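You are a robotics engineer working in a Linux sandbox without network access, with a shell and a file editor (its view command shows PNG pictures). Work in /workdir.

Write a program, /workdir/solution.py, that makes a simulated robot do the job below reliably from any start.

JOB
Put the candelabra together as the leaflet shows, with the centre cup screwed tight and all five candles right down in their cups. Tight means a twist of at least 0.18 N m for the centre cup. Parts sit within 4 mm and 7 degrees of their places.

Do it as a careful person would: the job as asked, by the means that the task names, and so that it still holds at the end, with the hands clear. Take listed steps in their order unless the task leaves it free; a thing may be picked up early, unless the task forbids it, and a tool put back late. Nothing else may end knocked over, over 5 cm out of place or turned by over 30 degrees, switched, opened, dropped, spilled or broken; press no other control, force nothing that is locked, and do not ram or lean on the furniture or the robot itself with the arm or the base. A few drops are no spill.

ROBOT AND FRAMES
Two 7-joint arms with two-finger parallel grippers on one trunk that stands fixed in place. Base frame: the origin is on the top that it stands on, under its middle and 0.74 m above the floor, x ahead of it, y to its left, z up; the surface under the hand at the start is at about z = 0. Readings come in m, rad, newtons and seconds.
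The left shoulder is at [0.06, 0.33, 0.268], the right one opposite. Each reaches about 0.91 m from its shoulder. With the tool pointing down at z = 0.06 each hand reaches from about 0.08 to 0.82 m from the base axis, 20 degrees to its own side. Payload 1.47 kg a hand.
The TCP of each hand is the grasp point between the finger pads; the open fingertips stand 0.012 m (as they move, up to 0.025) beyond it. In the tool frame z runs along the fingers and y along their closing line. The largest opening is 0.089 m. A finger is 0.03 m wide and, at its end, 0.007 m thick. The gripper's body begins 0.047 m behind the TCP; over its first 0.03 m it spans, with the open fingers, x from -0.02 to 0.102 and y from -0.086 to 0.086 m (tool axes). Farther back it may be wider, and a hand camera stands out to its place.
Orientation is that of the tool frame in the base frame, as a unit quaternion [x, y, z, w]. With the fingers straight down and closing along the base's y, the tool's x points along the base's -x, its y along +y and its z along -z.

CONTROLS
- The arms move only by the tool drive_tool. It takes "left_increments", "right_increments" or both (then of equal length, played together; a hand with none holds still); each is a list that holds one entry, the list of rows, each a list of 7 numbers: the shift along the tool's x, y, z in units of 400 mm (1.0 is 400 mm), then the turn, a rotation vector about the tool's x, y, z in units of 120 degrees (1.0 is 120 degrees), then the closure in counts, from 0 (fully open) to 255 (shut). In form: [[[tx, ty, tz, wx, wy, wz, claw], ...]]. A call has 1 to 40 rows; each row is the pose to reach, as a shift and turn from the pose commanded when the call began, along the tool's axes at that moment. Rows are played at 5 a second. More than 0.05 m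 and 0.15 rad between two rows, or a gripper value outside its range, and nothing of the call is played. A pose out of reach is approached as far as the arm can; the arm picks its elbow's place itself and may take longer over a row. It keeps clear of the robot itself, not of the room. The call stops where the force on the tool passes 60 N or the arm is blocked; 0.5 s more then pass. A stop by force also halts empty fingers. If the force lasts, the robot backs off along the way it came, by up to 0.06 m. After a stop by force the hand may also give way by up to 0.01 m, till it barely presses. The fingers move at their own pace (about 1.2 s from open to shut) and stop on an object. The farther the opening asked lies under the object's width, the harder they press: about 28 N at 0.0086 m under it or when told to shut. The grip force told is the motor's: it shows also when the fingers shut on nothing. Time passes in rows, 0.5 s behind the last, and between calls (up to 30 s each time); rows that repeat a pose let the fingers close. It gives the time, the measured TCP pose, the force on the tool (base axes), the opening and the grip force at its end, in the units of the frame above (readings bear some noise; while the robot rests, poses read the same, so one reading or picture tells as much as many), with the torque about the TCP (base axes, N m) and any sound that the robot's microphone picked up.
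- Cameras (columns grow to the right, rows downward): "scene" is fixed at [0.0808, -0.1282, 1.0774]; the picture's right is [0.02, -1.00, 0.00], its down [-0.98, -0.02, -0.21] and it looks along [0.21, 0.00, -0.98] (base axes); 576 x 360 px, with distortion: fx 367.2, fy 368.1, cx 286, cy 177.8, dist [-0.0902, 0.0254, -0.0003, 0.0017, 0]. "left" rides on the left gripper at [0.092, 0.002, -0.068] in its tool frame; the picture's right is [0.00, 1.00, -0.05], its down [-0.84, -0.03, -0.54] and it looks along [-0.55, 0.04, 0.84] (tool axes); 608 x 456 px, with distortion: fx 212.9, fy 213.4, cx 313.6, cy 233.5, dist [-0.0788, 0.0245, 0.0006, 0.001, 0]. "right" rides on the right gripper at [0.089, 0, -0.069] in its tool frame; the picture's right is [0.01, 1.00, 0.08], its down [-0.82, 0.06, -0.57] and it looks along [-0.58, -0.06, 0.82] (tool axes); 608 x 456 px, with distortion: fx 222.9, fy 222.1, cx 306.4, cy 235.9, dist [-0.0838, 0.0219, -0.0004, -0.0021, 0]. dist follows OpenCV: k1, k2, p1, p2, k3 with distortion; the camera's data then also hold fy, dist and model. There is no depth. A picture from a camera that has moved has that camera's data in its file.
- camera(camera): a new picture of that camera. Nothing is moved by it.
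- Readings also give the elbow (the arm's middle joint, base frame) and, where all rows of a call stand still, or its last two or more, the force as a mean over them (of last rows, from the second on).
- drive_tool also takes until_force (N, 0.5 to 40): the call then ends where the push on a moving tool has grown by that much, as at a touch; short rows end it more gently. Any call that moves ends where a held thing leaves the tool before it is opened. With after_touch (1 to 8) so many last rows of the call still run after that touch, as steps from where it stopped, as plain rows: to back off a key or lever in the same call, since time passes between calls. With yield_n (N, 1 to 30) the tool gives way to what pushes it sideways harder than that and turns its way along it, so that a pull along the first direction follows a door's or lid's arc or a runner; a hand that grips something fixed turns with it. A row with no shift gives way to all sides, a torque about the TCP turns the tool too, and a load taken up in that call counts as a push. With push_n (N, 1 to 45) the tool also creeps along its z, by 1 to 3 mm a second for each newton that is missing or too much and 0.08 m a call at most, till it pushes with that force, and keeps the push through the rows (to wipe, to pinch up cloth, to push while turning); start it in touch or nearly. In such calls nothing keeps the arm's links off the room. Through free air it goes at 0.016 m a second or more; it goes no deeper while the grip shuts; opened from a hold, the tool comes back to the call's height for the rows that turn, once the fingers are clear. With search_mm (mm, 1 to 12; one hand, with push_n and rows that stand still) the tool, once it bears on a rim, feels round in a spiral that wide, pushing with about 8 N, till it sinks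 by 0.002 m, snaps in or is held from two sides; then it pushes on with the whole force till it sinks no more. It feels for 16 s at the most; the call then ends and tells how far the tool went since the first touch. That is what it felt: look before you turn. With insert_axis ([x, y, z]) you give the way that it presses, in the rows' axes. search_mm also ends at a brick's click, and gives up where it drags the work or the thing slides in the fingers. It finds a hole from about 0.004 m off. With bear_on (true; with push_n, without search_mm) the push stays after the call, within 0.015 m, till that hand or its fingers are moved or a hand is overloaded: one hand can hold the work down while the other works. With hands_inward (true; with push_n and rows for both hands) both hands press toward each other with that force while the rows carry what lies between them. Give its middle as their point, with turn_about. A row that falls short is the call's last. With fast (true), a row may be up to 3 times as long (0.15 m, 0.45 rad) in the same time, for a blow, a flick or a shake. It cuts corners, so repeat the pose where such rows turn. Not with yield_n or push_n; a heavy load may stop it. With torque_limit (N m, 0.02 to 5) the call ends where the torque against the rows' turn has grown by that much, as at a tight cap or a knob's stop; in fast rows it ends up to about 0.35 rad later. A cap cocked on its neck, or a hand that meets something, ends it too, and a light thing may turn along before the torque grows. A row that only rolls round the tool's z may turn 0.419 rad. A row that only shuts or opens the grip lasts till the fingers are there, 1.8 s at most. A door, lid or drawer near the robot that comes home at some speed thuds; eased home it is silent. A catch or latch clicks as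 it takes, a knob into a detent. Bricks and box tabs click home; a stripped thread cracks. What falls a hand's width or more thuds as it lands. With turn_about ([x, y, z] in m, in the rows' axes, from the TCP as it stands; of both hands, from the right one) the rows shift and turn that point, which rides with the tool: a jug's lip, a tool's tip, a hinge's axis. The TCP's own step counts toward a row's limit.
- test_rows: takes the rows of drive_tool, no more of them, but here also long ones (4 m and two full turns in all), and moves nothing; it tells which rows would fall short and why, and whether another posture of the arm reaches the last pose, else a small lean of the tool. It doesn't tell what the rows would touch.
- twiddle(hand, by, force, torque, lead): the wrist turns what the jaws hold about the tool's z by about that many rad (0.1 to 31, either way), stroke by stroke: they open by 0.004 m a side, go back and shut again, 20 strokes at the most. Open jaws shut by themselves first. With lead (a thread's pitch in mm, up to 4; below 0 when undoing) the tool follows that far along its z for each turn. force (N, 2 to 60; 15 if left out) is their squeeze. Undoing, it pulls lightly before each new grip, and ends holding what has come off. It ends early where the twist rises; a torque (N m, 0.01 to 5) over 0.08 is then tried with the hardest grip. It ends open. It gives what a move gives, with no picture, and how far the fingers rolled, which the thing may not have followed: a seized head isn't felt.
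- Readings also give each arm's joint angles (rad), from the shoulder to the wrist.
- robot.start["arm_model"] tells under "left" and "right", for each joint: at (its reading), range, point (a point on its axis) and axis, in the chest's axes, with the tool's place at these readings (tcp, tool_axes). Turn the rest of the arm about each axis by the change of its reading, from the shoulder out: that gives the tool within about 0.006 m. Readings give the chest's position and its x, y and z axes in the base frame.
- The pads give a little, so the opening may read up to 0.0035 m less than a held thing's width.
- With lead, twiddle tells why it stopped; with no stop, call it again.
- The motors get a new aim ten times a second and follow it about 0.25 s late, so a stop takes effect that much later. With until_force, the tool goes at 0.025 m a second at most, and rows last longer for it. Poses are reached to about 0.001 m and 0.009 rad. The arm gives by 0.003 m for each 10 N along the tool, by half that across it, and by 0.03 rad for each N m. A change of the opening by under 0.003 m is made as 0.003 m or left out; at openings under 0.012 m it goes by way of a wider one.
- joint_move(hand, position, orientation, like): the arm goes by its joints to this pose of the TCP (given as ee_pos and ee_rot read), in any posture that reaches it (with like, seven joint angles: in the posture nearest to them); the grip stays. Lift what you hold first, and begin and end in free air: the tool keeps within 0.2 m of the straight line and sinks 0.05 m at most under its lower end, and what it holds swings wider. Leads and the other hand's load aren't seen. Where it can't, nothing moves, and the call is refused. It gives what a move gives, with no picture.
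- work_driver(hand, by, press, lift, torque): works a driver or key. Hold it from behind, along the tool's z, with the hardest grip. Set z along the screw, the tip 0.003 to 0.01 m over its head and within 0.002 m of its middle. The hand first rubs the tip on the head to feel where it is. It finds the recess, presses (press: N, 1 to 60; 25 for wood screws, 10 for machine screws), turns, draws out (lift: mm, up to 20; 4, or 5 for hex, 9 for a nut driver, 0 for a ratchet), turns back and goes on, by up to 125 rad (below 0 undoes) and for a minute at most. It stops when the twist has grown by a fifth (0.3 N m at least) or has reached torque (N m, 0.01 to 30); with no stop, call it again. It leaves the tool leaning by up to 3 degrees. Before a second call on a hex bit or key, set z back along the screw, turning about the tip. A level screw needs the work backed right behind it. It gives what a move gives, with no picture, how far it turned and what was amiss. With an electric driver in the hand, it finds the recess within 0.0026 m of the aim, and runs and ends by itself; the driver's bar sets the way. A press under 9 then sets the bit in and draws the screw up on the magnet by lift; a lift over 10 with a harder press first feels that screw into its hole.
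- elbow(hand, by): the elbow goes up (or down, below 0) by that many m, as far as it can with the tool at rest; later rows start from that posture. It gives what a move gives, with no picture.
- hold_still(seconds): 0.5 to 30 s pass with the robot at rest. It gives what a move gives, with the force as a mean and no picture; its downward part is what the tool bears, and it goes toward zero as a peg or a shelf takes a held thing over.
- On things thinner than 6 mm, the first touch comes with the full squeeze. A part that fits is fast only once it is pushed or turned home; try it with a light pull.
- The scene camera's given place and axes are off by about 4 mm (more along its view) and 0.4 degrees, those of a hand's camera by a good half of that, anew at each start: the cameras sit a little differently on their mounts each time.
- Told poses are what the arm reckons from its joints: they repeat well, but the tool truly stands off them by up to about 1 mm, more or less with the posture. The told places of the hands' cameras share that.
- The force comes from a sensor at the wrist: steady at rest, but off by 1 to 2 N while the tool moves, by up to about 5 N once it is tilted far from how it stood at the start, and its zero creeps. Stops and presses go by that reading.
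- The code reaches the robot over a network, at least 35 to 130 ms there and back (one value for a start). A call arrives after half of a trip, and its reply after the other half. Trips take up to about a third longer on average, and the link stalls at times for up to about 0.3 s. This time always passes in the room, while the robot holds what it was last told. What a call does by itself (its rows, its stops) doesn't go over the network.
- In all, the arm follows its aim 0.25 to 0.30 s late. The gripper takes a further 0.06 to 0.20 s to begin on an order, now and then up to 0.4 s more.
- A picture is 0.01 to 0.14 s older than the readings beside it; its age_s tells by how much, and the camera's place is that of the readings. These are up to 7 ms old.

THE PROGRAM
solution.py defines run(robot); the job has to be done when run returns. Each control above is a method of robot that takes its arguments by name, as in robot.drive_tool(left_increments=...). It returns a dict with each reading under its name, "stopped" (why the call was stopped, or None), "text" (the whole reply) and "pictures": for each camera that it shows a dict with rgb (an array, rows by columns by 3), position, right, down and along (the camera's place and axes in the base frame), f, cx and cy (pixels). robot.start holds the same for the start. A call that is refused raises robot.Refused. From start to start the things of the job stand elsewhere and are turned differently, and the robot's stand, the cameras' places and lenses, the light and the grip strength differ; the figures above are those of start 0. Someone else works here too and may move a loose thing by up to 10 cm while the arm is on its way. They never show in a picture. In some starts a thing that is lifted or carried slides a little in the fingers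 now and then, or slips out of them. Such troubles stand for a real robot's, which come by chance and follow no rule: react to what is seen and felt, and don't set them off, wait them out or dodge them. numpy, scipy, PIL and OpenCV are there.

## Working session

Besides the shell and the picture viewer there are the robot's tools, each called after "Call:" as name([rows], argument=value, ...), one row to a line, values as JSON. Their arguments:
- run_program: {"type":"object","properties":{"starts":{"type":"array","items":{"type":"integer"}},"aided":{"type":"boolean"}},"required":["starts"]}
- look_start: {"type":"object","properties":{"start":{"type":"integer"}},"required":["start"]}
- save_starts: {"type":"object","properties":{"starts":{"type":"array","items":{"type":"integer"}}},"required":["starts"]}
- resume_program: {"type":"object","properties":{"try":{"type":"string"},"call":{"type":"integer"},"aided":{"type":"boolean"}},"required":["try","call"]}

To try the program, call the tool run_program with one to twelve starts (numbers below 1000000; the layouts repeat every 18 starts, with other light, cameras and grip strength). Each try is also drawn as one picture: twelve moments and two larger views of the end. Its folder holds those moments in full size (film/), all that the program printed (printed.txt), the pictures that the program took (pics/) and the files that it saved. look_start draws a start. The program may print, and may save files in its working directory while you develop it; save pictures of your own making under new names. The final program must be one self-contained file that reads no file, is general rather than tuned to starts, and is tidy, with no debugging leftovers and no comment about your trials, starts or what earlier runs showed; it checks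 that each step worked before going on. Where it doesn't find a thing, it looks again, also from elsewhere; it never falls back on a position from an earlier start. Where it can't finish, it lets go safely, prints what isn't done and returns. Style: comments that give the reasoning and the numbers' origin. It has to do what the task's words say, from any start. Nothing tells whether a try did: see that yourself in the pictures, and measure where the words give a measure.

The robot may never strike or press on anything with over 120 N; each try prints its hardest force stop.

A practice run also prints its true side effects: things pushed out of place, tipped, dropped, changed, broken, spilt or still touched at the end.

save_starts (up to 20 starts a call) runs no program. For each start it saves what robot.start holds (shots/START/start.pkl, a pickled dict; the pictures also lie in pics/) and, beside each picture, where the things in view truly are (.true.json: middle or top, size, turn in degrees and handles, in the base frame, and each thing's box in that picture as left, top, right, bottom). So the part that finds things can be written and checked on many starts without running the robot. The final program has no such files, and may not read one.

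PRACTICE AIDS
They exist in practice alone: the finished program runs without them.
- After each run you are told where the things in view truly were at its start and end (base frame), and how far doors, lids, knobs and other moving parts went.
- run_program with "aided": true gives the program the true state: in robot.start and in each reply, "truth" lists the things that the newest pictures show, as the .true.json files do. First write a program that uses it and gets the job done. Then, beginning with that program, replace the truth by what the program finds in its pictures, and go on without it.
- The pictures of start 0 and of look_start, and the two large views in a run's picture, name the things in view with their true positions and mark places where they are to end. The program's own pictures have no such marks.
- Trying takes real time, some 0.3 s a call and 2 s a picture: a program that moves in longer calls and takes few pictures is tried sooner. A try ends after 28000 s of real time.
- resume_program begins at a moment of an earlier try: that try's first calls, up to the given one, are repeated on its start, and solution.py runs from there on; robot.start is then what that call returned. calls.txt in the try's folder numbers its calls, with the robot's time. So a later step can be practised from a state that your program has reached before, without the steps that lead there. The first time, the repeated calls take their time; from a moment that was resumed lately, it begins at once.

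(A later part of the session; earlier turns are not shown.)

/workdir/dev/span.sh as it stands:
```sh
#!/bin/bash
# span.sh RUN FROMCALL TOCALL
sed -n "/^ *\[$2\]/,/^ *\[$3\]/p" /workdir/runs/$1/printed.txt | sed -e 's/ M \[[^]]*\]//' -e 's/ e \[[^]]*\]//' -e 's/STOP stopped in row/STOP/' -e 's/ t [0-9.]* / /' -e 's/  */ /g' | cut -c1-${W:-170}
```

```bash
cd /workdir && cat src/p7_job.py
```

```text
# ---------------------------------------------------------------------------
# The job
# ---------------------------------------------------------------------------

SEATED = 2.5 * MM  # a part no higher than this is down; the job allows 4 mm
THREAD = 5.3 * MM  # the centre cup drops onto its stud till this much is left to screw
# Twists in N m. The job asks for 0.18, and the wrist reads to about 0.03.
TIGHT, TIGHTEST = 0.21, 0.26


class Job(Handler):
    def __init__(self, robot):
        super().__init__(robot)
        self.seats, self.tight = [], False

    def lay_out(self):
        """The seats in the leaflet's order. Candles go from low to high; of like parts, those by the foot go first."""
        nearest = sorted(self.things, key=lambda thing: norm(thing.middle - self.foot.middle))
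        (long,), (short,), pans, (bead,), candles, (cup,) = ([t for t in nearest if t.shape is shape] for shape in KIT)
        stack = ((long, 0.095, 0), (bead, 0.111, 0), (short, 0.133, np.pi / 2), (cup, 0.149, 0))
        seats = [Seat(part, self.foot, shift(z * Z) @ turn(Z, yaw), STUD_TOP - z) for part, z, yaw in stack]
        sockets = [(long, -0.115), (long, 0.115), (short, -0.085), (short, 0.085)]
        for parts, z in ((pans, 0.0178), (candles, 0.022)):
            seats += [Seat(part, base, shift([x, 0, z]), 0.042 - z) for part, (base, x) in zip(parts, sockets)]
        return seats + [Seat(candles[4], cup, shift(0.026 * Z), 0.02)]

    def rehearse(self):
        """For each seat, once all the earlier ones are filled: the cost of getting its part, of reaching it, and its pose."""
        before, results = [seat.part.pose for seat in self.seats], []
        for seat in self.seats:
            results.append((self.access(seat.part), self.reach(seat), seat.pose))
            seat.part.pose = seat.pose
        for seat, pose in zip(self.seats, before):
            seat.part.pose = pose
        return results

    def prepare(self):
        """Find everything, choose the way of the long branch, stand up what lies and move what it would overhang."""
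        self.take_stock()
        self.seats, options = self.lay_out(), []
        for _ in range(2):
            self.foot.pose = self.foot.pose @ turn(Z, np.pi / 2)
            results = self.rehearse()
            # A part that would be hemmed in can be moved beforehand, which caps its cost.
            options.append((sum(min(access, 1) + reach for access, reach, _ in results), results, self.foot.pose))
        _, results, self.foot.pose = min(options, key=lambda option: option[0])
        for seat, (access, _, pose) in zip(self.seats, results):
            if not upright(seat.part) or access > self.access(seat.part) + 0.4:
                self.persist(self.set_aside, Seat(seat.part, self.foot, inv(self.foot.pose) @ pose, seat.depth))

    def persist(self, step, seat):
        """Repeat a step till it reports success, and look things over after each mishap."""
        self.mishaps, trouble = 0, None
        for arm in self.arms:
            arm.tried = []
        for _ in range(12):
            try:
                if trouble:
                    self.recover(seat)
                trouble = None
                if step(seat):
                    return
            except Trouble as mishap:
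                self.mishaps, trouble = self.mishaps + 1, mishap
        raise Hopeless(str(trouble or f"no progress with the {seat.part.shape.name}"))

    def recover(self, seat):
        """Empty the hands, and see where the stand and the part are now."""
        part = seat.part
        self.free_hands()
        self.regain_stand()
        if part in self.built:
            return
        last = part.pose
        if norm((part.middle - place(seat.pose))[:2]) < 0.04 and self.gauge(seat, self.circle_seat(seat)) is not None:
            return
        part.pose = rested(part.shape, last, self.table.level)
        part.pose = self.find_again(part)

    def relocate(self, part, move):
        if move.kind == "carry":
            self.pick(part, move)
            self.set_down(move.arm, move.goal)
        elif move.kind == "drag":
            self.drag(part, move)
        elif self.mishaps > 1 and not (part.shape is CANDLE and upright(part)):
            self.nudge(part)
        else:  # further looks may show more room round it
            raise NoWay(f"neither hand gets at the {part.shape.name}")
        if move.kind != "carry" or not upright(part):  # it may trail behind, roll or topple
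            part.pose = self.find_again(part)

    def set_aside(self, seat):
        self.relocate(seat.part, self.plan(seat, aside=True))
        return upright(seat.part)

    def advance(self, seat):
        """Bring a part one move nearer to its seat. Tells whether it sits there."""
        part = seat.part
        if part in self.built:
            return True
        move = self.plan(seat, aside=False)
        arm = move.arm
        if seat.grips and arm:
            self.take(part, move)
            home = seat.aligned @ inv(arm.grip)
            arm.move(shift(place(part.pose) - place(seat.pose)) @ home)  # if it is cocked, this sets it straight
            down = self.lower(arm, seat, home)
        elif move.kind == "fit":
            self.pick(part, move)
            down = self.insert(arm, seat, inv(seat.pose) @ move.goal)
        else:
            self.relocate(part, move)
            return False
        if part.shape is CUP:
            self.run_down(arm)
        self.let_go(arm)
        if down:
            self.gauge(seat, [arm.look()])
        if part not in self.built:
            raise Trouble(f"the {part.shape.name} does not sit in its place")
        return True

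    def circle_seat(self, seat):
        return self.circle(carry(seat.pose, seat.part.shape.high[2] * Z), [0.2] * 3)

    def gauge(self, seat, views):
        """How far above its seat a part is seen, or None if it isn't there. If it is down, it counts as built in."""
        part = seat.part
        if not self.sight_stand(views):
            raise Trouble("the stand is not where it was")
        guess = Thing(part.shape, seat.aligned)
        others = [thing for thing in self.things if thing is not part]
        # One picture can't tell a candle's lean from its height. A branch has play on the square post.
        sway = span(6 * DEG * (part.shape is CANDLE and len(views) > 1), 1.5 * DEG)
        trials = lattice(np.arange(-3 * MM, seat.depth + 4 * MM, MM), sway, sway,
                         span(6 * DEG * (part.shape in BRANCHES), 0.75 * DEG))
        motions = shift(trials[:, :1] * Z) @ about(carry(seat.pose, 0.01 * Z), turn(trials[:, 1:]))
        guess.pose = motions[agreement([guess], views, motions, others, blur=0.8).argmax()] @ guess.pose
        lean = DEG * (part.shape is CANDLE)  # a candle has that much play in its socket
        refine([guess], views, [0.1 * MM, 0.1 * MM, MM, lean, lean, 0], others, frame=seat.pose @ shift(0.01 * Z), reaches=(3, 2, 1.5))
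        self.built = [thing for thing in self.built if thing is not part]
        if agreement([guess], views, others=others)[0] < 0.25:
            return None
        part.pose, rise = guess.pose, (place(guess.pose) - place(seat.pose))[2]
        if rise < SEATED:
            part.pose = shift(place(seat.pose) - place(part.pose)) @ part.pose
            self.built.append(part)
        return rise

    def sight_seat(self, arm, seat, above):
        """With the part in the hand, measure both it and its seat in the same pictures, so that their errors cancel."""
        part, views = arm.held, []
        for side in (-0.03, 0.03):  # from straight above, the part would hide its seat
            with contextlib.suppress(NoWay):
                self.travel(arm, above @ shift(side * Y))
                views.append(arm.look())
        if not views:
            raise NoWay(f"no way to the place of the {part.shape.name}")
        if not self.sight_held(arm, views[-1]):
            raise Trouble(f"the {part.shape.name} hangs askew in the {arm.name} hand")
        for view in views:
            view.load = Thing(part.shape, view.tool @ arm.grip)
        self.things.remove(part)
        there = self.sight_stand(views)
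        self.things.append(part)
        if not there:
            raise Trouble("the stand is not where it was")
        copies, mouth = [copy.copy(thing) for thing in self.built], carry(seat.pose, seat.depth * Z)
        refine(copies, [view.near(mouth, 0.025) for view in views], [MM, MM, MM, 0, 0, 0], reaches=(3, 2, 1.5))
        return shift(place(copies[0].pose) - place(self.built[0].pose)) @ seat.pose

    def insert(self, arm, seat, spin):
        """Put the held part on its seat. Tells whether it got down; only a candle is left where it sticks."""
        for swivel in (0, 5 * DEG, -5 * DEG):  # the post may face a little otherwise than it seemed
            above = shift((seat.depth + 0.045) * Z) @ seat.pose @ spin @ arm.grasp.tool
            target = self.sight_seat(arm, seat, above) @ spin @ turn(Z, swivel)
            home = target @ inv(arm.grip)
            self.travel(arm, shift((seat.depth + 0.02) * Z) @ home)
            down = self.lower(arm, seat, shift(THREAD * (seat.part.shape is CUP) * Z) @ home)
            if down or seat.grips:
                return down
            arm.move(shift((place(above) - place(arm.pose))[2] * Z) @ arm.pose)
        raise Trouble(f"the {seat.part.shape.name} does not go on")

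    def lower(self, arm, seat, home):
        """Lower the held part onto its seat, feeling round wherever it rests on a rim. Tells whether it got down."""
        def rise():
            return (place(arm.pose) - place(home))[2]

        # From about 13 N on a branch's end the stand would tip. Wringing gets a tight candle in with less.
        pushes, wring = ((8, 8, 10, 10, 12, 12, 14, 16), 24 * DEG) if seat.part.shape is CANDLE else ((5, 7, 9, 11, 13), 0)
        arm.feel(shift(-4 * MM * Z) @ home, 3, step=1.5 * MM)
        for push in pushes:
            before = rise()
            if before < SEATED and not seat.grips:
                break
            arm.press(push, 4.8 if wring else 3, wring)
            stalled = rise() > before - 1.5 * MM
            if stalled and rise() < SEATED:
                break
            if stalled and not seat.grips:
                arm.press(min(push, 8), 0.4, search_mm=3)
        down = rise() < SEATED
        if wring:
            arm.press(1, 1.6)  # takes the strain off the arm
        return down

    def run_down(self, arm):
        """Spin the cup down its thread with a light grip."""
        arm.held = None
        arm.open_to(arm.width + 0.01)
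        arm.move(plumb(arm, place(self.foot.pose) * (1, 1, 0) + place(arm.pose) * Z))
        # The stud is an M8, of 1.25 mm pitch, and takes a good four turns.
        for _ in range(4):
            if arm.note(self.robot.twiddle(hand=arm.name, by=4 * np.pi, force=15, lead=1.25, torque=0.08)):
                return
        raise Trouble("the centre cup turns without end")

    def tighten(self, seat):
        """Twist the cup by its collar, where the pads have most leverage, and read the torque at the wrist."""
        points = self.beside(seat)
        arm = min(self.arms, key=lambda arm: self.efforts(arm, GRASPS[CUP][0], seat.pose[None], points)[0][0])
        # The jaws close across the short branch, whose bows rise beside the collar.
        tools = seat.pose @ turn(Z, np.array([100, -80]) * DEG) @ shift((0.0155 + fingertip(0.034)) * Z) @ DOWN
        risk = self.judge(arm, 0.046, points, alone=True)
        tool = tools[(risk(tools) + risk(tools @ turn(Z, 24 * DEG)) + 0.1 * arm.miss(tools)).argmin()]
        arm.open_to(0.046)
        self.travel(arm, shift(HOVER * Z) @ tool)
        if arm.feel(tool, 5):
            raise Trouble("the hand met something beside the centre cup")
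        idle, twists, sunk = arm.read("moment")[2], [0], 0
        arm.open_to(0)
        for step in [0] + [3 * DEG] * 8:  # each step adds some 0.035 N m
            # By its own weight the foot may hold on the cloth to 0.2 N m only, so the hand presses it down, and harder
            # at a further try. That uses up some of the pads' friction, so it eases off if they slide.
            push = np.interp(sunk, (0, 5 * MM), (14 + 4 * min(self.mishaps, 2), 5))
            arm.drive(np.array([arm.aim @ turn(Z, step)] * (3 if step else 5)), push_n=push, bear_on=True)
            twists.append(arm.read("moment")[2] - idle)
            twist, sunk = np.mean(twists[-2:]), (place(tool) - place(arm.pose))[2]
            if sunk > 0.012:  # the fingers are about to reach the hub below
                break
            self.tight |= bool(twist > TIGHT)
            if twist > TIGHTEST:
                break
        arm.press(1, 1.6)
        self.let_go(arm)
        if not self.sight_stand([arm.look()]):
            self.regain_stand()
        if not self.tight:
            raise Trouble("the centre cup does not get tight")
        return True

    def inspect(self):
        """Look the candles over once more; the rest is locked by them and by the cup. What seems amiss gets a closer look."""
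        views = self.circle(carry(self.foot.pose, 0.2 * Z), [0.25] * 3)
        for seat in self.seats:
            if seat.part.shape is CANDLE:
                self.gauge(seat, views)
            if seat.part not in self.built:
                self.gauge(seat, self.circle_seat(seat))

    def work(self):
        self.prepare()
        for _ in range(3):
            for seat in self.seats:
                self.persist(self.advance, seat)
                if seat.part.shape is CUP and not self.tight:
                    self.persist(self.tighten, seat)
            self.inspect()
            if not self.undone():
                return

    def undone(self):
        loose = [f"a {seat.part.shape.name} is not in its place" for seat in self.seats if seat.part not in self.built]
        return (loose if self.seats else ["nothing is put together"]) + ["the centre cup is not tight"] * (not self.tight)

    def withdraw(self):
        """Leave the hands empty and well clear of the work."""
        with contextlib.suppress(Trouble):
            self.free_hands()
        for arm in self.arms if self.built else ():
            with contextlib.suppress(Trouble):
                self.park(arm, np.array([(*thing.middle, thing.shape.radius) for thing in self.built]))


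def run(robot):
    job = Job(robot)
    try:
        job.work()
    except (Trouble, Hopeless) as trouble:
        print("Stopped:", trouble)
    job.withdraw()
    print("Not done: " + "; ".join(job.undone()) if job.undone() else "The candelabra is put together.")
```

```bash
cd /workdir && cat src/p6_handle.py
```

```text
# ---------------------------------------------------------------------------
# Handling the parts
# ---------------------------------------------------------------------------

PLAY = 0.02  # the jaws open that much wider than the part
HOVER = 0.06  # the hand takes a last look from that far off
BARRED = 9.0  # the cost of what can't be done
STOPOVER = 0.6  # the cost of setting a part down on its way, where a hand can take it afresh
ON_EDGE = turn(X, 77 * DEG)  # a pan that is let go like this falls the right way up
# Lifted by a socket, a branch would pry the jaws open. Raised no more than this, its far end stays on the table.
DRAGGED = shift(0.012 * Z)


class Grasp:
    """A hold across a round stretch of a part, with the tool at a slant to that stretch's axis, the frame's z."""

    def __init__(self, frame, width, floor, slant, sides):
        tool, ahead = turn(Y, slant) @ DOWN, -1 if slant > 0 else 1
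        corner = carry(tool, np.array([ahead * 0.015, 0, fingertip(width)]))  # the lowest one of the pads
        # The nearer the slant is to 45 degrees, the more that corner alone touches the part, so it goes on the axis.
        past = np.clip(-6 * MM / np.tan(1.99 * abs(slant) + 1e-6), -0.015, 0.015)
        self.tool, self.width = frame @ shift((ahead * past, 0, floor) - corner) @ tool, width
        self.slant = abs(slant)
        self.spins = turn(Z, np.arange(sides) * 2 * np.pi / sides)  # the part offers this hold from so many sides


def grasps(shape, sides, *holds):
    """The holds at all slants at which the hand's body and camera stay clear of the part."""
    slants = np.array([0, 12, -12, 22, -22, 32, -32, 41, -41, 52, 62, -62, 90, -90]) * DEG
    return [grasp for grasp in (Grasp(*hold, slant, sides) for hold in holds for slant in slants)
            if box_gap(carry(inv(grasp.tool), shape.cloud), hand_boxes(grasp.width)[6:]).min() > 3 * MM]


# Each hold gives its frame, its width, and the height in that frame down to which the fingers reach: just clear of the
# table, of a collar or bow, or of the candles next door.
GRASPS = {LONG: grasps(LONG, 2, (UPRIGHT, 0.032, 0.003)),
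          SHORT: grasps(SHORT, 2, (UPRIGHT, 0.032, 0.003)),
          BEAD: grasps(BEAD, 16, (UPRIGHT, 0.037, 0.003)),
          PAN: grasps(PAN, 16, (UPRIGHT, 0.055, 0.002), (INVERTED, 0.055, -0.009)),
          CUP: grasps(CUP, 16, (UPRIGHT, 0.0285, 0.028), (INVERTED, 0.034, -0.028)),
          CANDLE: grasps(CANDLE, 16, (UPRIGHT, 0.021, 0.058), (INVERTED, 0.021, -0.04))}
# With the jaws closing along a branch, a fallen one can be rolled back up.
BY_SOCKET = {shape: grasps(shape, 1, *((shift(x * X) @ turn(Z, roll * DEG), 0.028, floor)
                                       for x, roll in lattice((-arm, arm), (-90, 90))))
             for shape, arm, floor in ((LONG, 0.115, 0.022), (SHORT, 0.085, 0.029))}
POKES = [Grasp(UPRIGHT, 0, 0.003, slant * DEG, 12) for slant in (0, 20, -20, 40)]  # empty fingers, to push with

# The start and the goal are poses of the part, turned about its axis to suit the hand.
# It is either fitted to its seat, or carried or dragged to a spot on the table.
Move = collections.namedtuple("Move", "cost arm grasp start goal kind", defaults=[None] * 5)


class Seat:
    """Where a part belongs on another, and how far above that place it comes free."""

    def __init__(self, part, base, offset, depth):
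        self.part, self.base, self.offset, self.depth = part, base, offset, depth

    @property
    def pose(self):
        return self.base.pose @ self.offset

    @property
    def aligned(self):
        """Its pose, turned about the upright as the part now is."""
        return self.pose @ turn(Z, heading((inv(self.pose) @ self.part.pose)[:3, 0]))

    @property
    def grips(self):
        """Whether the part is a candle stuck in its socket: pulling at it would lift the whole stand."""
        return self.part.shape is CANDLE and norm(place(self.part.pose) - place(self.pose)) < self.depth - 5 * MM


class Handler(Lookout):
    """Chooses hand and grasp, picks parts up and sets them down."""

    def __init__(self, robot):
        super().__init__(robot)
        self.mishaps = 0  # in the present step

    def tools(self, grasp, poses):
        """Tool poses that hold a part at these poses, raised if the fingers would graze the table."""
        tools = poses @ grasp.tool
        lowest = carry(tools, lattice((-0.016, 0.016), (-grasp.width / 2, grasp.width / 2), [fingertip(grasp.width)]))
        return shift((self.table.level + 0.002 - lowest[..., 2].min(-1)).clip(0, None)[..., None] * Z) @ tools

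    def beside(self, seat):
        """The obstacles for a hand at a seat: all but the post or socket itself."""
        points = self.obstacles([seat.part])
        return points[norm((points - place(seat.pose))[:, :2]) > 0.021]

    def efforts(self, arm, grasp, poses, points):
        """For each pose of a part: the least cost of holding it there, and that pose turned about its axis to suit."""
        spun_poses = poses[:, None] @ grasp.spins
        tools = self.tools(grasp, spun_poses.reshape(-1, 4, 4))
        cost = BARRED * ((abs(tools[:, 2, 1]) > 0.2) | (tools[:, 2, 2] > -0.4))  # the jaws close level, from above
        for way in (0 * Z, -HOVER * tools[:, :3, 2], 2 * HOVER * Z):
            left = cost < TOO_RISKY
            if left.any():
                risk = self.judge(arm, grasp.width + PLAY, points, alone=True)
                cost[left] = np.maximum(cost[left], risk((shift(way) @ tools)[left]))
        cost += np.where(cost < TOO_RISKY, cost ** 3, BARRED)  # a near miss is worse than a stopover
        # Of equally safe grasps, take a plain one near the hand, at an easy distance from the shoulder.
        cost += 0.35 * min(grasp.slant, 0.6) + 0.1 * arm.miss(tools) + abs(tools[:, 2, 1])
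        cost += 0.3 * abs(norm((place(tools) - arm.shoulder)[:, :2]) - 0.4)
        cost += sum(0.4 * pinch(apart(tool, tools), 0.06) for tool in arm.tried)  # so that another gets its turn
        cost = cost.reshape(len(poses), -1)
        return cost.min(1), spun_poses[np.arange(len(poses)), cost.argmin(1)]

    def least_efforts(self, thing, poses, onward=lambda arm, grasp: 0):
        """For each pose of a thing, the least cost of taking it there and going on with that hand and grasp."""
        points, least = self.obstacles([thing]), np.full(len(poses), BARRED)
        for arm, grasp in itertools.product(self.arms, GRASPS[thing.shape]):
            if onward(arm, grasp) < BARRED:
                least = np.minimum(least, self.efforts(arm, grasp, poses, points)[0] + onward(arm, grasp))
        return least

    def takings(self, thing, choice=GRASPS):
        """The ways to take a thing from where it is, the cheapest first."""
        points, moves = self.obstacles([thing]), []
        for arm, grasp in itertools.product(self.arms, choice[thing.shape]):
            (cost,), (start,) = self.efforts(arm, grasp, thing.pose[None], points)
            moves.append(Move(cost, arm, grasp, start))
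        return sorted(moves, key=lambda move: move.cost)

    def access(self, thing):
        return self.takings(thing)[0].cost

    def fitting(self, seat, arm, grasp):
        """The cost of putting a part on its seat with that hand and grasp, and its pose there."""
        # The cup has to be spun about the tool's axis. For the rest, a slight slant adds to the arms' reach;
        # but a slanted arm gives way sideways as it presses, so the second step, 22 degrees, costs more than a stopover.
        if grasp.slant > 25 * DEG * (seat.part.shape is not CUP):
            return BARRED, None
        (cost,), (pose,) = self.efforts(arm, grasp, seat.pose[None], self.beside(seat))
        return cost + 7 * grasp.slant ** 2, pose

    def reach(self, seat):
        return min(self.fitting(seat, arm, grasp)[0] for arm in self.arms for grasp in GRASPS[seat.part.shape])

    def room(self, thing, poses):
        """How far a thing would be from all else at these poses, seen from above."""
        outlines = carry(poses, thing.shape.cloud[::7])[..., :2]
        return cKDTree(self.obstacles([thing])[:, :2]).query(outlines, distance_upper_bound=0.1)[0].min(1)

    def spots(self, thing, rest):
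        """Poses at which a part could be set down: away from the branches, close by, and best where both hands reach."""
        shape = thing.shape
        yaws = np.arange(0, 360, 45) if rest is not UPRIGHT else np.arange(0, 180, 22.5 if shape in BRANCHES else 180)
        points = lattice(np.arange(0.1, 0.7, 0.04), span(0.68, 0.04), [0])
        points = points[(self.table.inset(points) > 0.12) & (norm((points - self.foot.middle)[:, :2]) > 0.19)]
        poses = shift(points)[:, None] @ rested(shape, turn(Z, yaws * DEG) @ rest @ shift(-shape.middle), self.table.level)
        poses, points = poses.reshape(-1, 4, 4), points.repeat(len(yaws), 0)
        room = self.room(thing, poses) - 0.025 * (rest is not UPRIGHT)  # what lies needs more, to roll or topple
        cost = norm(points - 0.3 * X) + 0.3 * norm((points - thing.middle)[:, :2]) - 2 * room.clip(0, 0.06) + (room < 0.025)
        return poses[np.argsort(cost)[:np.clip((room > 0.025).sum(), 1, 16 * len(yaws))]]

    def plan(self, seat, aside):
        """The next move of a part toward its seat, if there is any; with aside, one that leaves it on the table.

        The goals come in stages: 0 is the seat, 1 upright on the table, 2 on its side there.
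        """
        part, shape, points = seat.part, seat.part.shape, self.obstacles([seat.part])
        if self.reach(seat) >= BARRED:
            raise NoWay(f"neither hand reaches the place of the {shape.name}")

        @cache
        def goals(stage):
            """Their poses on the table, and the cost that remains after each."""
            poses = self.spots(part, UPRIGHT if stage == 1 else ON_EDGE if shape is PAN else LYING)
            return poses, self.least_efforts(part, poses, lambda arm, grasp: delivery(stage - 1, arm, grasp)[0]) + STOPOVER

        @cache
        def delivery(stage, arm, grasp):
            """The cost to the end and the best goal, once the part is held that way."""
            if stage == 0:
                return self.fitting(seat, arm, grasp)
            poses, remains = goals(stage)
            costs, poses = self.efforts(arm, grasp, poses, points)
            return (costs + remains).min(), poses[(costs + remains).argmin()]

        best = Move(BARRED)
        for stage, move in itertools.product(range(aside, 3), self.takings(part)):
            if move.cost + stage * (STOPOVER + 0.4) < best.cost:  # a stopover's two further grasps cost 0.4 at least
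                onward, goal = delivery(stage, move.arm, move.grasp)
                if move.cost + onward < best.cost:
                    best = move._replace(cost=move.cost + onward, goal=goal, kind="carry" if stage else "fit")
        # A standing branch is dragged only if further looks have shown no more room round its hub.
        if not best.arm and shape in BRANCHES and (self.mishaps > 1 or not upright(part)):
            return self.plan_drag(part)
        return best

    def plan_drag(self, branch):
        """A move that stands a branch up by a socket and draws it to where its hub can be had."""
        shape, points, steps = branch.shape, self.obstacles([branch]), lattice(span(0.06, 0.03), span(0.06, 0.03), [0])
        goals = rested(shape, shift(branch.middle + steps) @ turn(Z, heading(branch.pose[:3, 0])), self.table.level)
        remains = self.least_efforts(branch, goals).clip(None, 2) + 5 * norm(steps) + 3 * pinch(self.room(branch, goals), 0.015)
        # It tips over at about 40 degrees, so from 25 it rocks down onto its feet.
        roll = np.arcsin(branch.pose[2, 1].clip(-1, 1)).clip(-25 * DEG, 25 * DEG)
        goals, best = rested(shape, goals @ turn(X, roll), self.table.level), Move(BARRED)
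        for move in self.takings(branch, BY_SOCKET):
            if move.cost + remains.min() < best.cost:
                costs = self.efforts(move.arm, move.grasp, goals, points)[0] + remains
                way = straight(branch.pose, goals[costs.argmin()], ROW_SHIFT)
                cost = costs.min() + self.efforts(move.arm, move.grasp, DRAGGED @ way, points)[0].max(initial=move.cost)
                if cost < best.cost:
                    best = move._replace(cost=cost, goal=way[-1], kind="drag")
        return best

    def take(self, thing, move):
        """Shut the fingers on a thing, after a last look at it."""
        arm, grasp, shape, thing.pose = move.arm, move.grasp, thing.shape, move.start
        arm.tried.append(self.tools(grasp, move.start))
        arm.open_to(grasp.width + PLAY)
        for _ in range(3):
            self.travel(arm, self.tools(grasp, thing.pose) @ shift(-HOVER * Z))
            before, swing = thing.pose, 0 if round_from_above(thing) else 0.01 / shape.radius
            if track([thing], [arm.look()], self.things, 0.015, swing) < SEEN[shape]:
                thing.pose = before
                raise Trouble(f"the {shape.name} is not where it was")
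            if norm(carry(before, shape.cloud) - thing.cloud).max() < 6 * MM:
                break
        tool = self.tools(grasp, thing.pose)
        if arm.feel(tool, 5) and arm.miss(tool) < 0.015:  # a fingertip on a neighbour's rim may get past with less play
            arm.move(arm.aim @ shift(-4 * MM * Z))
            arm.open_to(grasp.width + PLAY / 3)
            arm.feel(tool, 5, step=1.5 * MM)
        if arm.miss(tool) > 3 * MM:
            raise Trouble(f"the {arm.name} hand met something on its way to the {shape.name}")
        arm.open_to(0)
        # The pads give, so the opening may read up to 3.5 mm under the part's width.
        if not -5 * MM < arm.opening - grasp.width < 3 * MM:
            raise Trouble(f"the {shape.name} is not between the fingers as it should be")
        arm.held, arm.grasp, arm.grip, arm.width = thing, grasp, inv(arm.pose) @ thing.pose, arm.opening
        arm.grip[1, 3] -= carry(arm.grip @ grasp.tool, 0.02 * Z)[1]  # the jaws centre it

    def pick(self, thing, move):
        """Take a thing and lift it. If a branch of the stand overhangs it, draw it out from under that."""
        arm = move.arm
        self.take(thing, move)
        risk, low = self.judge(arm, arm.opening, self.obstacles([thing])), shift(0.035 * Z) @ arm.aim

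        def cost(step):
            way = np.r_[np.linspace(0, step, 4), np.linspace(step, step + 0.1 * Z, 6)]
            return risk(shift(way) @ low).max() + 6 * norm(step)

        step = min(np.vstack([0 * X, *spun([0.04 * X, 0.08 * X], Z, 12)]), key=cost)
        corners = [low, shift(step) @ low] if step.any() else []
        arm.move(*corners, shift(step + HOVER * Z) @ arm.aim)
        arm.tried.append(self.tools(move.grasp, move.goal))

    def drag(self, branch, move):
        arm = move.arm
        self.take(branch, move)
        tool, arm.held = move.goal @ inv(arm.grip), None  # after a mishap it is to be let go, not carried off
        arm.move(DRAGGED @ arm.aim)
        arm.feel(DRAGGED @ tool, 12)
        arm.feel(inv(DRAGGED) @ arm.aim, 3, step=1.5 * MM)
        self.let_go(arm)
        branch.pose = move.goal

    def nudge(self, part):
        """Push a part that no grasp gets at by 40 mm toward more room."""
        ways, options = spun(X, Z, 12)[:, 0], []
        goals = shift(0.04 * ways) @ part.pose
        remains = self.least_efforts(part, goals).clip(None, 2) + 3 * pinch(self.room(part, goals), 0.08)
        along, across = ((part.cloud - part.middle) @ axes.T for axes in (ways, np.cross(Z, ways)))
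        behind = (along * (abs(across) < 0.015)).min(0)[:, None] - 0.03  # leaves the fingers some 12 mm off it
        starts = shift(np.r_[part.middle[:2], part.cloud[:, 2].min()] + behind * ways)
        for arm, poke in itertools.product(self.arms, POKES):
            costs, spots = self.efforts(arm, poke, starts, self.obstacles())
            tools = self.tools(poke, spots)
            risks = self.judge(arm, PLAY, self.obstacles([part]), alone=True)(shift(0.052 * ways) @ tools)
            options += zip(costs + risks + BARRED * (risks > 1) + remains, itertools.repeat(arm), tools, ways)
        cost, arm, tool, way = min(options, key=lambda option: option[0])
        if cost > BARRED:
            raise NoWay(f"neither hand gets at the {part.shape.name}")
        arm.tried.append(tool)
        arm.open_to(PLAY)
        self.travel(arm, tool @ shift(-HOVER * Z))
        if not arm.feel(tool, 4):
            arm.feel(shift(0.052 * way) @ tool, 6)
            arm.feel(tool, 6)
        arm.move(tool @ shift(-HOVER * Z))
        part.pose = shift(0.04 * way) @ part.pose

    def sight_held(self, arm, view):
        """Measure how the part sits between the pads, where it may have slid or swivelled. Tells whether it is seen."""
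        tool, thing = view.tool, Thing(arm.held.shape, view.tool @ arm.grip)
        pads, swivel = tool @ shift(0.015 * Z), 3 * DEG * (thing.shape in BRANCHES)
        x, z, pitch, yaw = lattice(span(6 * MM, 1.5 * MM), np.arange(-3, 13, 1.5) * MM, span(8 * DEG, 4 * DEG),
                                   span(2 * swivel, 2 * DEG)).T
        motions = pads @ shift(np.c_[x, 0 * x, z]) @ turn(Y, pitch) @ turn(Z, yaw) @ inv(pads)
        slid = Thing(thing.shape, motions[agreement([thing], [view], motions, blur=1.5).argmax()] @ thing.pose)
        refine([thing], [view], [MM, MM, 0, DEG, 2 * DEG, swivel], frame=pads)
        refine([slid], [view], [MM, MM, MM, DEG, 2 * DEG, swivel], frame=pads)
        # One picture tells depth poorly, so a slide counts only if it fits clearly better.
        if agreement([slid], [view])[0] > agreement([thing], [view])[0] + 0.04:
            thing = slid
        if agreement([thing], [view])[0] < SEEN[thing.shape] / 2:
            return False
        arm.grip = inv(tool) @ thing.pose
        return True

    def let_go(self, arm):
        arm.held = None
        arm.open_to(arm.opening + PLAY)
        arm.move(arm.aim @ shift(-0.07 * Z))

    def set_down(self, arm, goal):
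        thing = arm.held
        self.travel(arm, shift(0.04 * Z) @ goal @ inv(arm.grip))
        self.sight_held(arm, arm.look())
        tool = goal @ inv(arm.grip)
        arm.move(shift(0.02 * Z) @ tool)
        arm.feel(shift(-3 * MM * Z) @ tool, 3, step=1.5 * MM)
        self.let_go(arm)
        thing.pose = goal

    def put_away(self, arm):
        """Set the held part down on any free spot; if there is no way to one, gently on what is below it."""
        thing = arm.held
        for rest in (UPRIGHT, LYING):
            costs, goals = self.efforts(arm, arm.grasp, self.spots(thing, rest), self.obstacles([thing]))
            for index in np.argsort(costs)[:min(4, (costs < BARRED).sum())]:
                with contextlib.suppress(NoWay):
                    self.set_down(arm, goals[index])
                    return
        arm.feel(rested(thing.shape, thing.pose, self.table.level - 3 * MM) @ inv(arm.grip), 3)
        self.let_go(arm)

    def free_hands(self):
        """Back the hands out of whatever they are at, and set down what they hold."""
        for arm in self.arms:
            low = place(arm.pose)[2] < 0.28
            if low and not arm.held and arm.claw == 255:
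                arm.open_to(arm.opening + PLAY)
            if low:
                arm.feel(shift(HOVER * Z) @ arm.aim if arm.held else arm.aim @ shift(-HOVER * Z), 12)
            if arm.held:
                self.put_away(arm)
```

```bash
cd /workdir && dev/span.sh 028_start111 275 345 | cut -c1-260; cat dev/tight.py
```

```text
 [275] feel<lower<insert r [ 335. -260.7 206.2] yaw -17.6 lean 0.7 F [0.9 0.3 0.2] op 28.3 q [ 0.3 -0.6 0. 2.7 -0. 1.1 -2.6] STOP 21 (right hand): the force on the tool c
* lower centre cup True calls 1 off(tool) [0.3 0.5 0.6] (0.0s)
 [276] open_to<run_down<advance r [ 335. -260.7 206.2] yaw -17.6 lean 0.7 F [0.6 0.5 0.2] op 37.9 q [ 0.3 -0.6 0. 2.7 -0. 1.1 -2.6] 
 [277] move<run_down<advance r [ 335.9 -262.1 205.9] yaw -17.6 lean 0.1 F [0.7 0.7 0.1] op 37.9 q [ 0.3 -0.6 -0. 2.7 -0. 1.1 -2.6] 
 [278] run_down<advance<persist r [ 335.8 -262.2 203.4] yaw 162.2 lean 0.2 F [0.3 0.6 0.4] op 43.9 q [-0.1 -0.7 0.3 2.7 0.2 1.1 0.4] {'fingers rolled': 12.566, 'strokes':
 [279] run_down<advance<persist r [ 335.9 -261.6 200.4] yaw 161.6 lean 0.7 F [0.1 0.6 0.4] op 43.9 q [ 0. -0.6 0.2 2.7 0.1 1.1 0.5] {'fingers rolled': 12.566, 'strokes': 
 [280] run_down<advance<persist r [ 335.9 -261.6 200.3] yaw 156.7 lean 0.7 F [0.5 0.7 0.2] op 43.9 q [ 0. -0.6 0.2 2.7 0.1 1.1 0.5] STOP the twist at the wrist rose to th
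 [281] open_to<let_go<advance r [ 335.9 -261.6 200.2] yaw 156.7 lean 0.7 F [0.4 0.7 0.2] op 64.0 q [ 0. -0.6 0.2 2.7 0.1 1.1 0.5] 
 [282] move<let_go<advance r [ 336.6 -262.1 270.8] yaw 156.6 lean 0.7 F [0.3 0.8 0.1] op 64.0 q [ 0. -0.7 0.2 2.5 0.1 1.3 0.5] 
 [283] look 67 right
* track foot 0.56 err [-0.1 -1.2 -0.3] yaw -1.7 tilt 0.0/0 (0.1s)
* gauge centre cup rise 0.1 agree 0.67 err [-0.1 -1.2 0.2] tilt 0.0/0 (0.4s)
* ==== tighten centre cup after call 283 [snap 11]
 [284] open_to<tighten<persist r [ 336.6 -262. 270.4] yaw 156.7 lean 0.7 F [0.3 0.7 0.2] op 46.0 q [ 0. -0.7 0.2 2.5 0.1 1.3 0.5] 
 [285] travel<tighten<persist r [ 336.9 -263.2 248. ] yaw 127.4 lean 0.1 F [0.4 0.7 0.6] op 46.0 q [ 0.2 -0.7 0. 2.6 0. 1.2 1.1] 
 [286] feel<tighten<persist r [ 337.1 -262.9 188.1] yaw 127.4 lean 0.2 F [0.2 0.5 0.5] op 46.0 q [ 0.2 -0.6 0. 2.7 0. 1.1 1.1] 
 [287] open_to<tighten<persist r [ 337.2 -262.8 188.2] yaw 127.4 lean 0.0 F [0.6 0.8 0.7] op 34.0 q [ 0.2 -0.6 0. 2.7 0. 1.1 1.1] 
 [288] tighten<persist<work r [ 338.6 -262.5 188.3] yaw 127.4 lean 0.2 F [-0.7 -0.7 13.2] op 34.0 q [ 0.2 -0.6 0. 2.7 0. 1. 1.1] 
 [289] tighten<persist<work r [ 338.6 -262.3 188.3] yaw 124.8 lean 0.4 F [-0.6 -1.1 13.5] op 34.0 q [ 0.2 -0.6 0. 2.7 0. 1. 1.2] 
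 [290] tighten<persist<work r [ 338.8 -262.3 188.3] yaw 121.8 lean 0.2 F [-0.5 1.3 14.5] op 34.0 q [ 0.2 -0.6 0.1 2.7 0. 1. 1.2] 
 [291] tighten<persist<work r [ 339.3 -262.4 188. ] yaw 118.8 lean 0.3 F [-0.8 1.4 14.7] op 34.0 q [ 0.2 -0.6 0.1 2.7 0. 1. 1.3] 
 [292] tighten<persist<work r [ 339.3 -262.3 187.8] yaw 115.5 lean 0.8 F [-0.1 -0.3 14.1] op 34.0 q [ 0.2 -0.6 0.1 2.7 0. 1. 1.3] 
 [293] tighten<persist<work r [ 339.7 -262.2 187.8] yaw 112.7 lean 0.8 F [ 1.2 -0.1 13.8] op 34.0 q [ 0.2 -0.6 0.1 2.7 0.1 1. 1.4] 
 [294] tighten<persist<work r [ 339.6 -261.9 187.8] yaw 109.8 lean 0.8 F [-0.6 1.5 12.8] op 34.0 q [ 0.1 -0.6 0.1 2.7 0.1 1. 1.4] 
 [295] tighten<persist<work r [ 339.9 -261.8 188. ] yaw 106.9 lean 0.9 F [ 1.1 0.2 13.8] op 34.0 q [ 0.1 -0.6 0.1 2.7 0.1 1. 1.5] 
 [296] tighten<persist<work r [ 340. -261.8 187.9] yaw 103.8 lean 0.9 F [ 1.6 2.1 13.4] op 34.0 q [ 0.1 -0.6 0.1 2.7 0.1 1. 1.5] 
 [297] press<tighten<persist r [ 336.6 -263.1 187.9] yaw 103.4 lean 0.8 F [0.5 0.8 0.5] op 34.0 q [ 0.1 -0.6 0.1 2.7 0.1 1. 1.5] 
 [298] open_to<let_go<tighten r [ 336.8 -263. 187.9] yaw 103.4 lean 0.1 F [0.4 0.5 0.7] op 54.8 q [ 0.1 -0.6 0.1 2.7 0.1 1.1 1.5] 
 [299] move<let_go<tighten r [ 336.6 -263.2 257.6] yaw 103.4 lean 0.1 F [0.4 0.6 0.1] op 54.8 q [ 0.1 -0.7 0.1 2.5 0.1 1.3 1.5] 
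 [300] look 68 right
* track foot 0.55 err [-0.9 -0.8 -0.3] yaw 12.9 tilt 0.0/0 (0.1s)
 TROUBLE the centre cup does not get tight [snap 12]
* ==== recover centre cup after call 300 [snap 13]
 [301] feel<free_hands<recover r [ 336.7 -263.1 317.6] yaw 103.4 lean 0.1 F [0.3 0.6 0.2] op 54.8 q [ 0.1 -0.7 0.1 2.4 0.1 1.4 1.5] 
 [302] travel<look_at<<genexpr> r [ 399.2 -260.8 334.4] yaw 179.8 lean 0.4 F [0.4 0.6 0.4] op 54.8 q [ 0.2 -0.4 0. 2.2 0. 1.4 0.2] 
 [303] open_to<look_at<<genexpr> r [ 399.1 -260.8 334.3] yaw 179.8 lean 0.4 F [0.3 0.5 0.5] op 88.8 q [ 0.2 -0.4 0. 2.2 0. 1.4 0.2] 
 [304] look 69 right
 [305] travel<look_at<<genexpr> r [ 280.1 -232.7 334.3] yaw -29.8 lean 0.1 F [0.7 0.4 0.4] op 88.8 q [ 0.4 -0.8 -0. 2.4 -0. 1.6 -2.2] 
 [306] look 70 right
* track foot 0.58 err [-0.9 -0.9 -0.3] yaw 12.9 tilt 0.0/0 (0.3s)
* ==== tighten centre cup after call 306 [snap 14]
 [307] open_to<tighten<persist r [ 280.3 -232.7 334.4] yaw -29.9 lean 0.1 F [0.7 0.6 0.3] op 46.8 q [ 0.4 -0.8 -0. 2.4 -0. 1.6 -2.2] 
 [308] travel<tighten<persist r [ 335.9 -263. 247.9] yaw -53.1 lean 0.2 F [0.3 0.2 0.4] op 46.8 q [ 0.3 -0.7 -0. 2.6 -0. 1.2 -2. ] 
 [309] feel<tighten<persist r [ 336.1 -262.7 188.3] yaw -53.0 lean 0.2 F [0.5 0.2 0.5] op 46.8 q [ 0.3 -0.6 -0. 2.7 -0. 1.1 -2. ] 
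 [310] open_to<tighten<persist r [ 336.1 -262.7 188.2] yaw -53.0 lean 0.2 F [0.9 0.4 0.8] op 34.0 q [ 0.3 -0.6 -0. 2.7 -0. 1.1 -2. ] 
 [311] tighten<persist<work r [ 339. -262.1 188. ] yaw -53.0 lean 0.8 F [-3.3 0.6 18.8] op 34.0 q [ 0.3 -0.6 -0. 2.7 -0. 1. -2. ] 
 [312] tighten<persist<work r [ 339.2 -261.6 187.9] yaw -55.4 lean 1.1 F [-0.6 0.4 17.7] op 34.0 q [ 0.3 -0.6 -0. 2.7 -0. 1. -1.9] 
 [313] tighten<persist<work r [ 339.9 -261.3 188.1] yaw -58.6 lean 1.1 F [-0.4 1.5 17.3] op 34.0 q [ 0.2 -0.6 -0. 2.7 0. 1. -1.9] 
 [314] tighten<persist<work r [ 340.1 -261.5 187.9] yaw -61.6 lean 1.4 F [ 1.4 1.1 18.4] op 34.0 q [ 0.2 -0.6 0. 2.7 0. 1. -1.8] 
 [315] tighten<persist<work r [ 340. -261.6 187.8] yaw -64.6 lean 1.3 F [-0.4 2. 17.4] op 34.0 q [ 0.2 -0.6 0. 2.7 0. 1. -1.8] 
 [316] tighten<persist<work r [ 339.8 -261.7 187.8] yaw -67.6 lean 1.2 F [-1.8 -0.8 18.1] op 34.0 q [ 0.2 -0.6 0. 2.7 0. 1. -1.7] 
 [317] tighten<persist<work r [ 340.3 -262.1 187.4] yaw -70.6 lean 0.9 F [ 0.9 1.2 16.6] op 34.0 q [ 0.2 -0.6 0. 2.7 0. 1. -1.7] 
 [318] tighten<persist<work r [ 339.9 -261.4 187.5] yaw -73.5 lean 1.1 F [-0.7 2.1 17.2] op 34.0 q [ 0.2 -0.6 0. 2.7 0. 1. -1.6] 
 [319] tighten<persist<work r [ 340.1 -261.9 187.3] yaw -76.4 lean 1.0 F [ 0.4 0.7 16.8] op 34.0 q [ 0.2 -0.6 0.1 2.7 0. 1. -1.6] 
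 [320] press<tighten<persist r [ 336.1 -262.9 187.5] yaw -77.1 lean 0.9 F [1.2 1.1 0.5] op 34.0 q [ 0.2 -0.6 0.1 2.7 0. 1. -1.6] 
 [321] open_to<let_go<tighten r [ 336.1 -262.9 187.1] yaw -77.1 lean 0.3 F [0.4 0.3 0.4] op 54.8 q [ 0.2 -0.6 0.1 2.7 0. 1. -1.6] 
 [322] move<let_go<tighten r [ 335.9 -262.8 257. ] yaw -77.1 lean 0.3 F [0.4 0.8 0.4] op 54.8 q [ 0.2 -0.7 0. 2.5 0. 1.3 -1.6] 
 [323] look 71 right
* track foot 0.21 err [-0.5 0.1 -0.3] yaw 34.8 tilt 0.0/0 (0.1s)
 [324] travel<look_at<<genexpr> r [ 399.7 -260.6 333.7] yaw 179.9 lean 0.0 F [0.3 0.7 0.4] op 54.8 q [ 0.2 -0.4 0. 2.2 0. 1.4 0.2] 
 [325] open_to<look_at<<genexpr> r [ 399.7 -260.6 333.7] yaw 179.9 lean 0.0 F [0.2 0.5 0.5] op 88.8 q [ 0.2 -0.4 0. 2.2 0. 1.4 0.2] 
 [326] look 72 right
 [327] travel<look_at<<genexpr> r [ 280.7 -233.2 333.7] yaw -29.9 lean 0.2 F [0.4 0.7 0.5] op 88.8 q [ 0.4 -0.8 -0. 2.4 -0. 1.6 -2.2] 
 [328] look 73 right
* track foot 0.24 err [-1.2 -0.4 -0.3] yaw 34.3 tilt 0.0/0 (0.3s)
 [329] travel<look_at<<genexpr> r [ 429.2 -260.6 316.7] yaw 179.9 lean 0.5 F [0.6 0.7 0.5] op 88.8 q [ 0.2 -0.3 0. 2.1 0. 1.4 0.2] 
 [330] look 74 right
 [331] travel<look_at<<genexpr> r [ 334. -170.1 316.2] yaw -89.8 lean 0.2 F [0.4 0.7 0.5] op 88.8 q [ 0.5 -0.6 -0. 2.3 -0. 1.4 -1. ] 
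 [332] look 75 right
 [333] travel<park<make_room r [ 332.2 -353. 330.7] yaw -154.9 lean 0.3 F [0.4 0.8 0.4] op 88.8 q [-0.1 -0.7 -0. 2.3 -0. 1.5 -0.5] 
 [334] travel<park<make_room r [ 235.6 -478.2 340.4] yaw 139.9 lean 0.3 F [0.3 0.5 0.5] op 88.8 q [-0.7 -0.9 0. 2.4 0. 1.6 -0. ] 
 [335] travel<look_at<<genexpr> l [429.4 54.8 508.5] yaw 44.2 lean 0.4 F [-0.3 -0.3 0.5] op 52.0 q [ 0.6 0.2 0. 1. -0. 2. -1.7] 
 [336] travel<look_at<<genexpr> l [ 249.3 -267.6 314.2] yaw 0.2 lean 0.4 F [-0.1 0.1 0.4] op 52.0 q [ 1.3 0.6 -0. 0.9 0. 1.6 -1.9] 
 [337] open_to<look_at<<genexpr> l [ 248. -268.1 313.3] yaw -0.2 lean 0.4 F [-0.2 0.2 0.3] op 88.8 q [ 1.3 0.6 -0. 0.9 0. 1.6 -1.9] 
 [338] look 76 left
 [339] travel<park<make_room l [ 247.8 -268.4 350.2] yaw -0.2 lean 0.3 F [-0.2 -0.2 0.3] op 88.8 q [ 1.3 0.7 -0. 0.7 0. 1.8 -1.9] 
 [340] travel<park<make_room l [413.3 71. 435.8] yaw 43.9 lean 0.2 F [-0.1 -0.2 0.5] op 88.8 q [ 0.7 -0.1 -0.1 1.5 -0. 1.7 -1.7] 
 [341] travel<park<make_room l [290. 329.7 350.4] yaw 88.3 lean 0.3 F [-0.4 -0.1 0.4] op 88.8 q [ 0. -0.8 -0. 2.4 -0. 1.6 -1.6] 
 [342] travel<park<make_room l [290.5 329.6 340.2] yaw 88.2 lean 0.2 F [-0.1 -0.2 0.3] op 88.8 q [ 0. -0.8 -0. 2.4 -0. 1.6 -1.6] 
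 [343] travel<look_at<<genexpr> r [ 338. -355.4 316.6] yaw 90.2 lean 0.2 F [0.6 0.3 0.6] op 88.8 q [-0.1 -0.7 0. 2.4 0. 1.4 1.5] 
 [344] look 77 right
* candidates foot [0.33, 0.12] (0.3s)
* find foot err [-3.3 -1. -0.3] yaw 8.0 tilt 0.0/0 (0.6s)
 [345] travel<look_at<<genexpr> r [ 397.2 -261.8 333.5] yaw 180.0 lean 0.1 F [0.3 0.5 0.5] op 88.8 q [ 0.2 -0.5 -0. 2.2 0. 1.4 0.2] 
import pickle,sys,re,numpy as np
for d in sys.argv[1:]:
    L=pickle.load(open(d+'/log.pkl','rb')); seq=[]
    for e in L['views']:
        tr={t['name']:t for t in e['truth'] or []}
        if 'centre cup' in tr and 'candelabra foot' in tr:
            c,f=tr['centre cup'],tr['candelabra foot']
            if c['centre'][2]>0.14 and np.hypot(*(np.array(c['centre'][:2])-f['centre'][:2]))<0.003: seq.append(((c['yaw']-f['yaw'])%360,f['yaw']))
    tw=[(float(re.search(r' M \[(.*?)\]',l)[1].split()[2]),float(re.search(r'\] \S+ . \[(.*?)\]',l)[1].split()[2])) for l in open(d+'/printed.txt') if re.search(r'\] (press<)?tighten<',l)]
    w=lambda a:(a+180)%360-180
    if seq: print(d[-7:],'cup turned',w(seq[0][0]-seq[1][0]),'end',w(seq[0][0]-seq[-1][0]),'foot',w(seq[0][1]-seq[1][1]),[t for t,z in tw[1:-1]],'sank %.1f'%(tw[0][1]-tw[-1][1]))
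```

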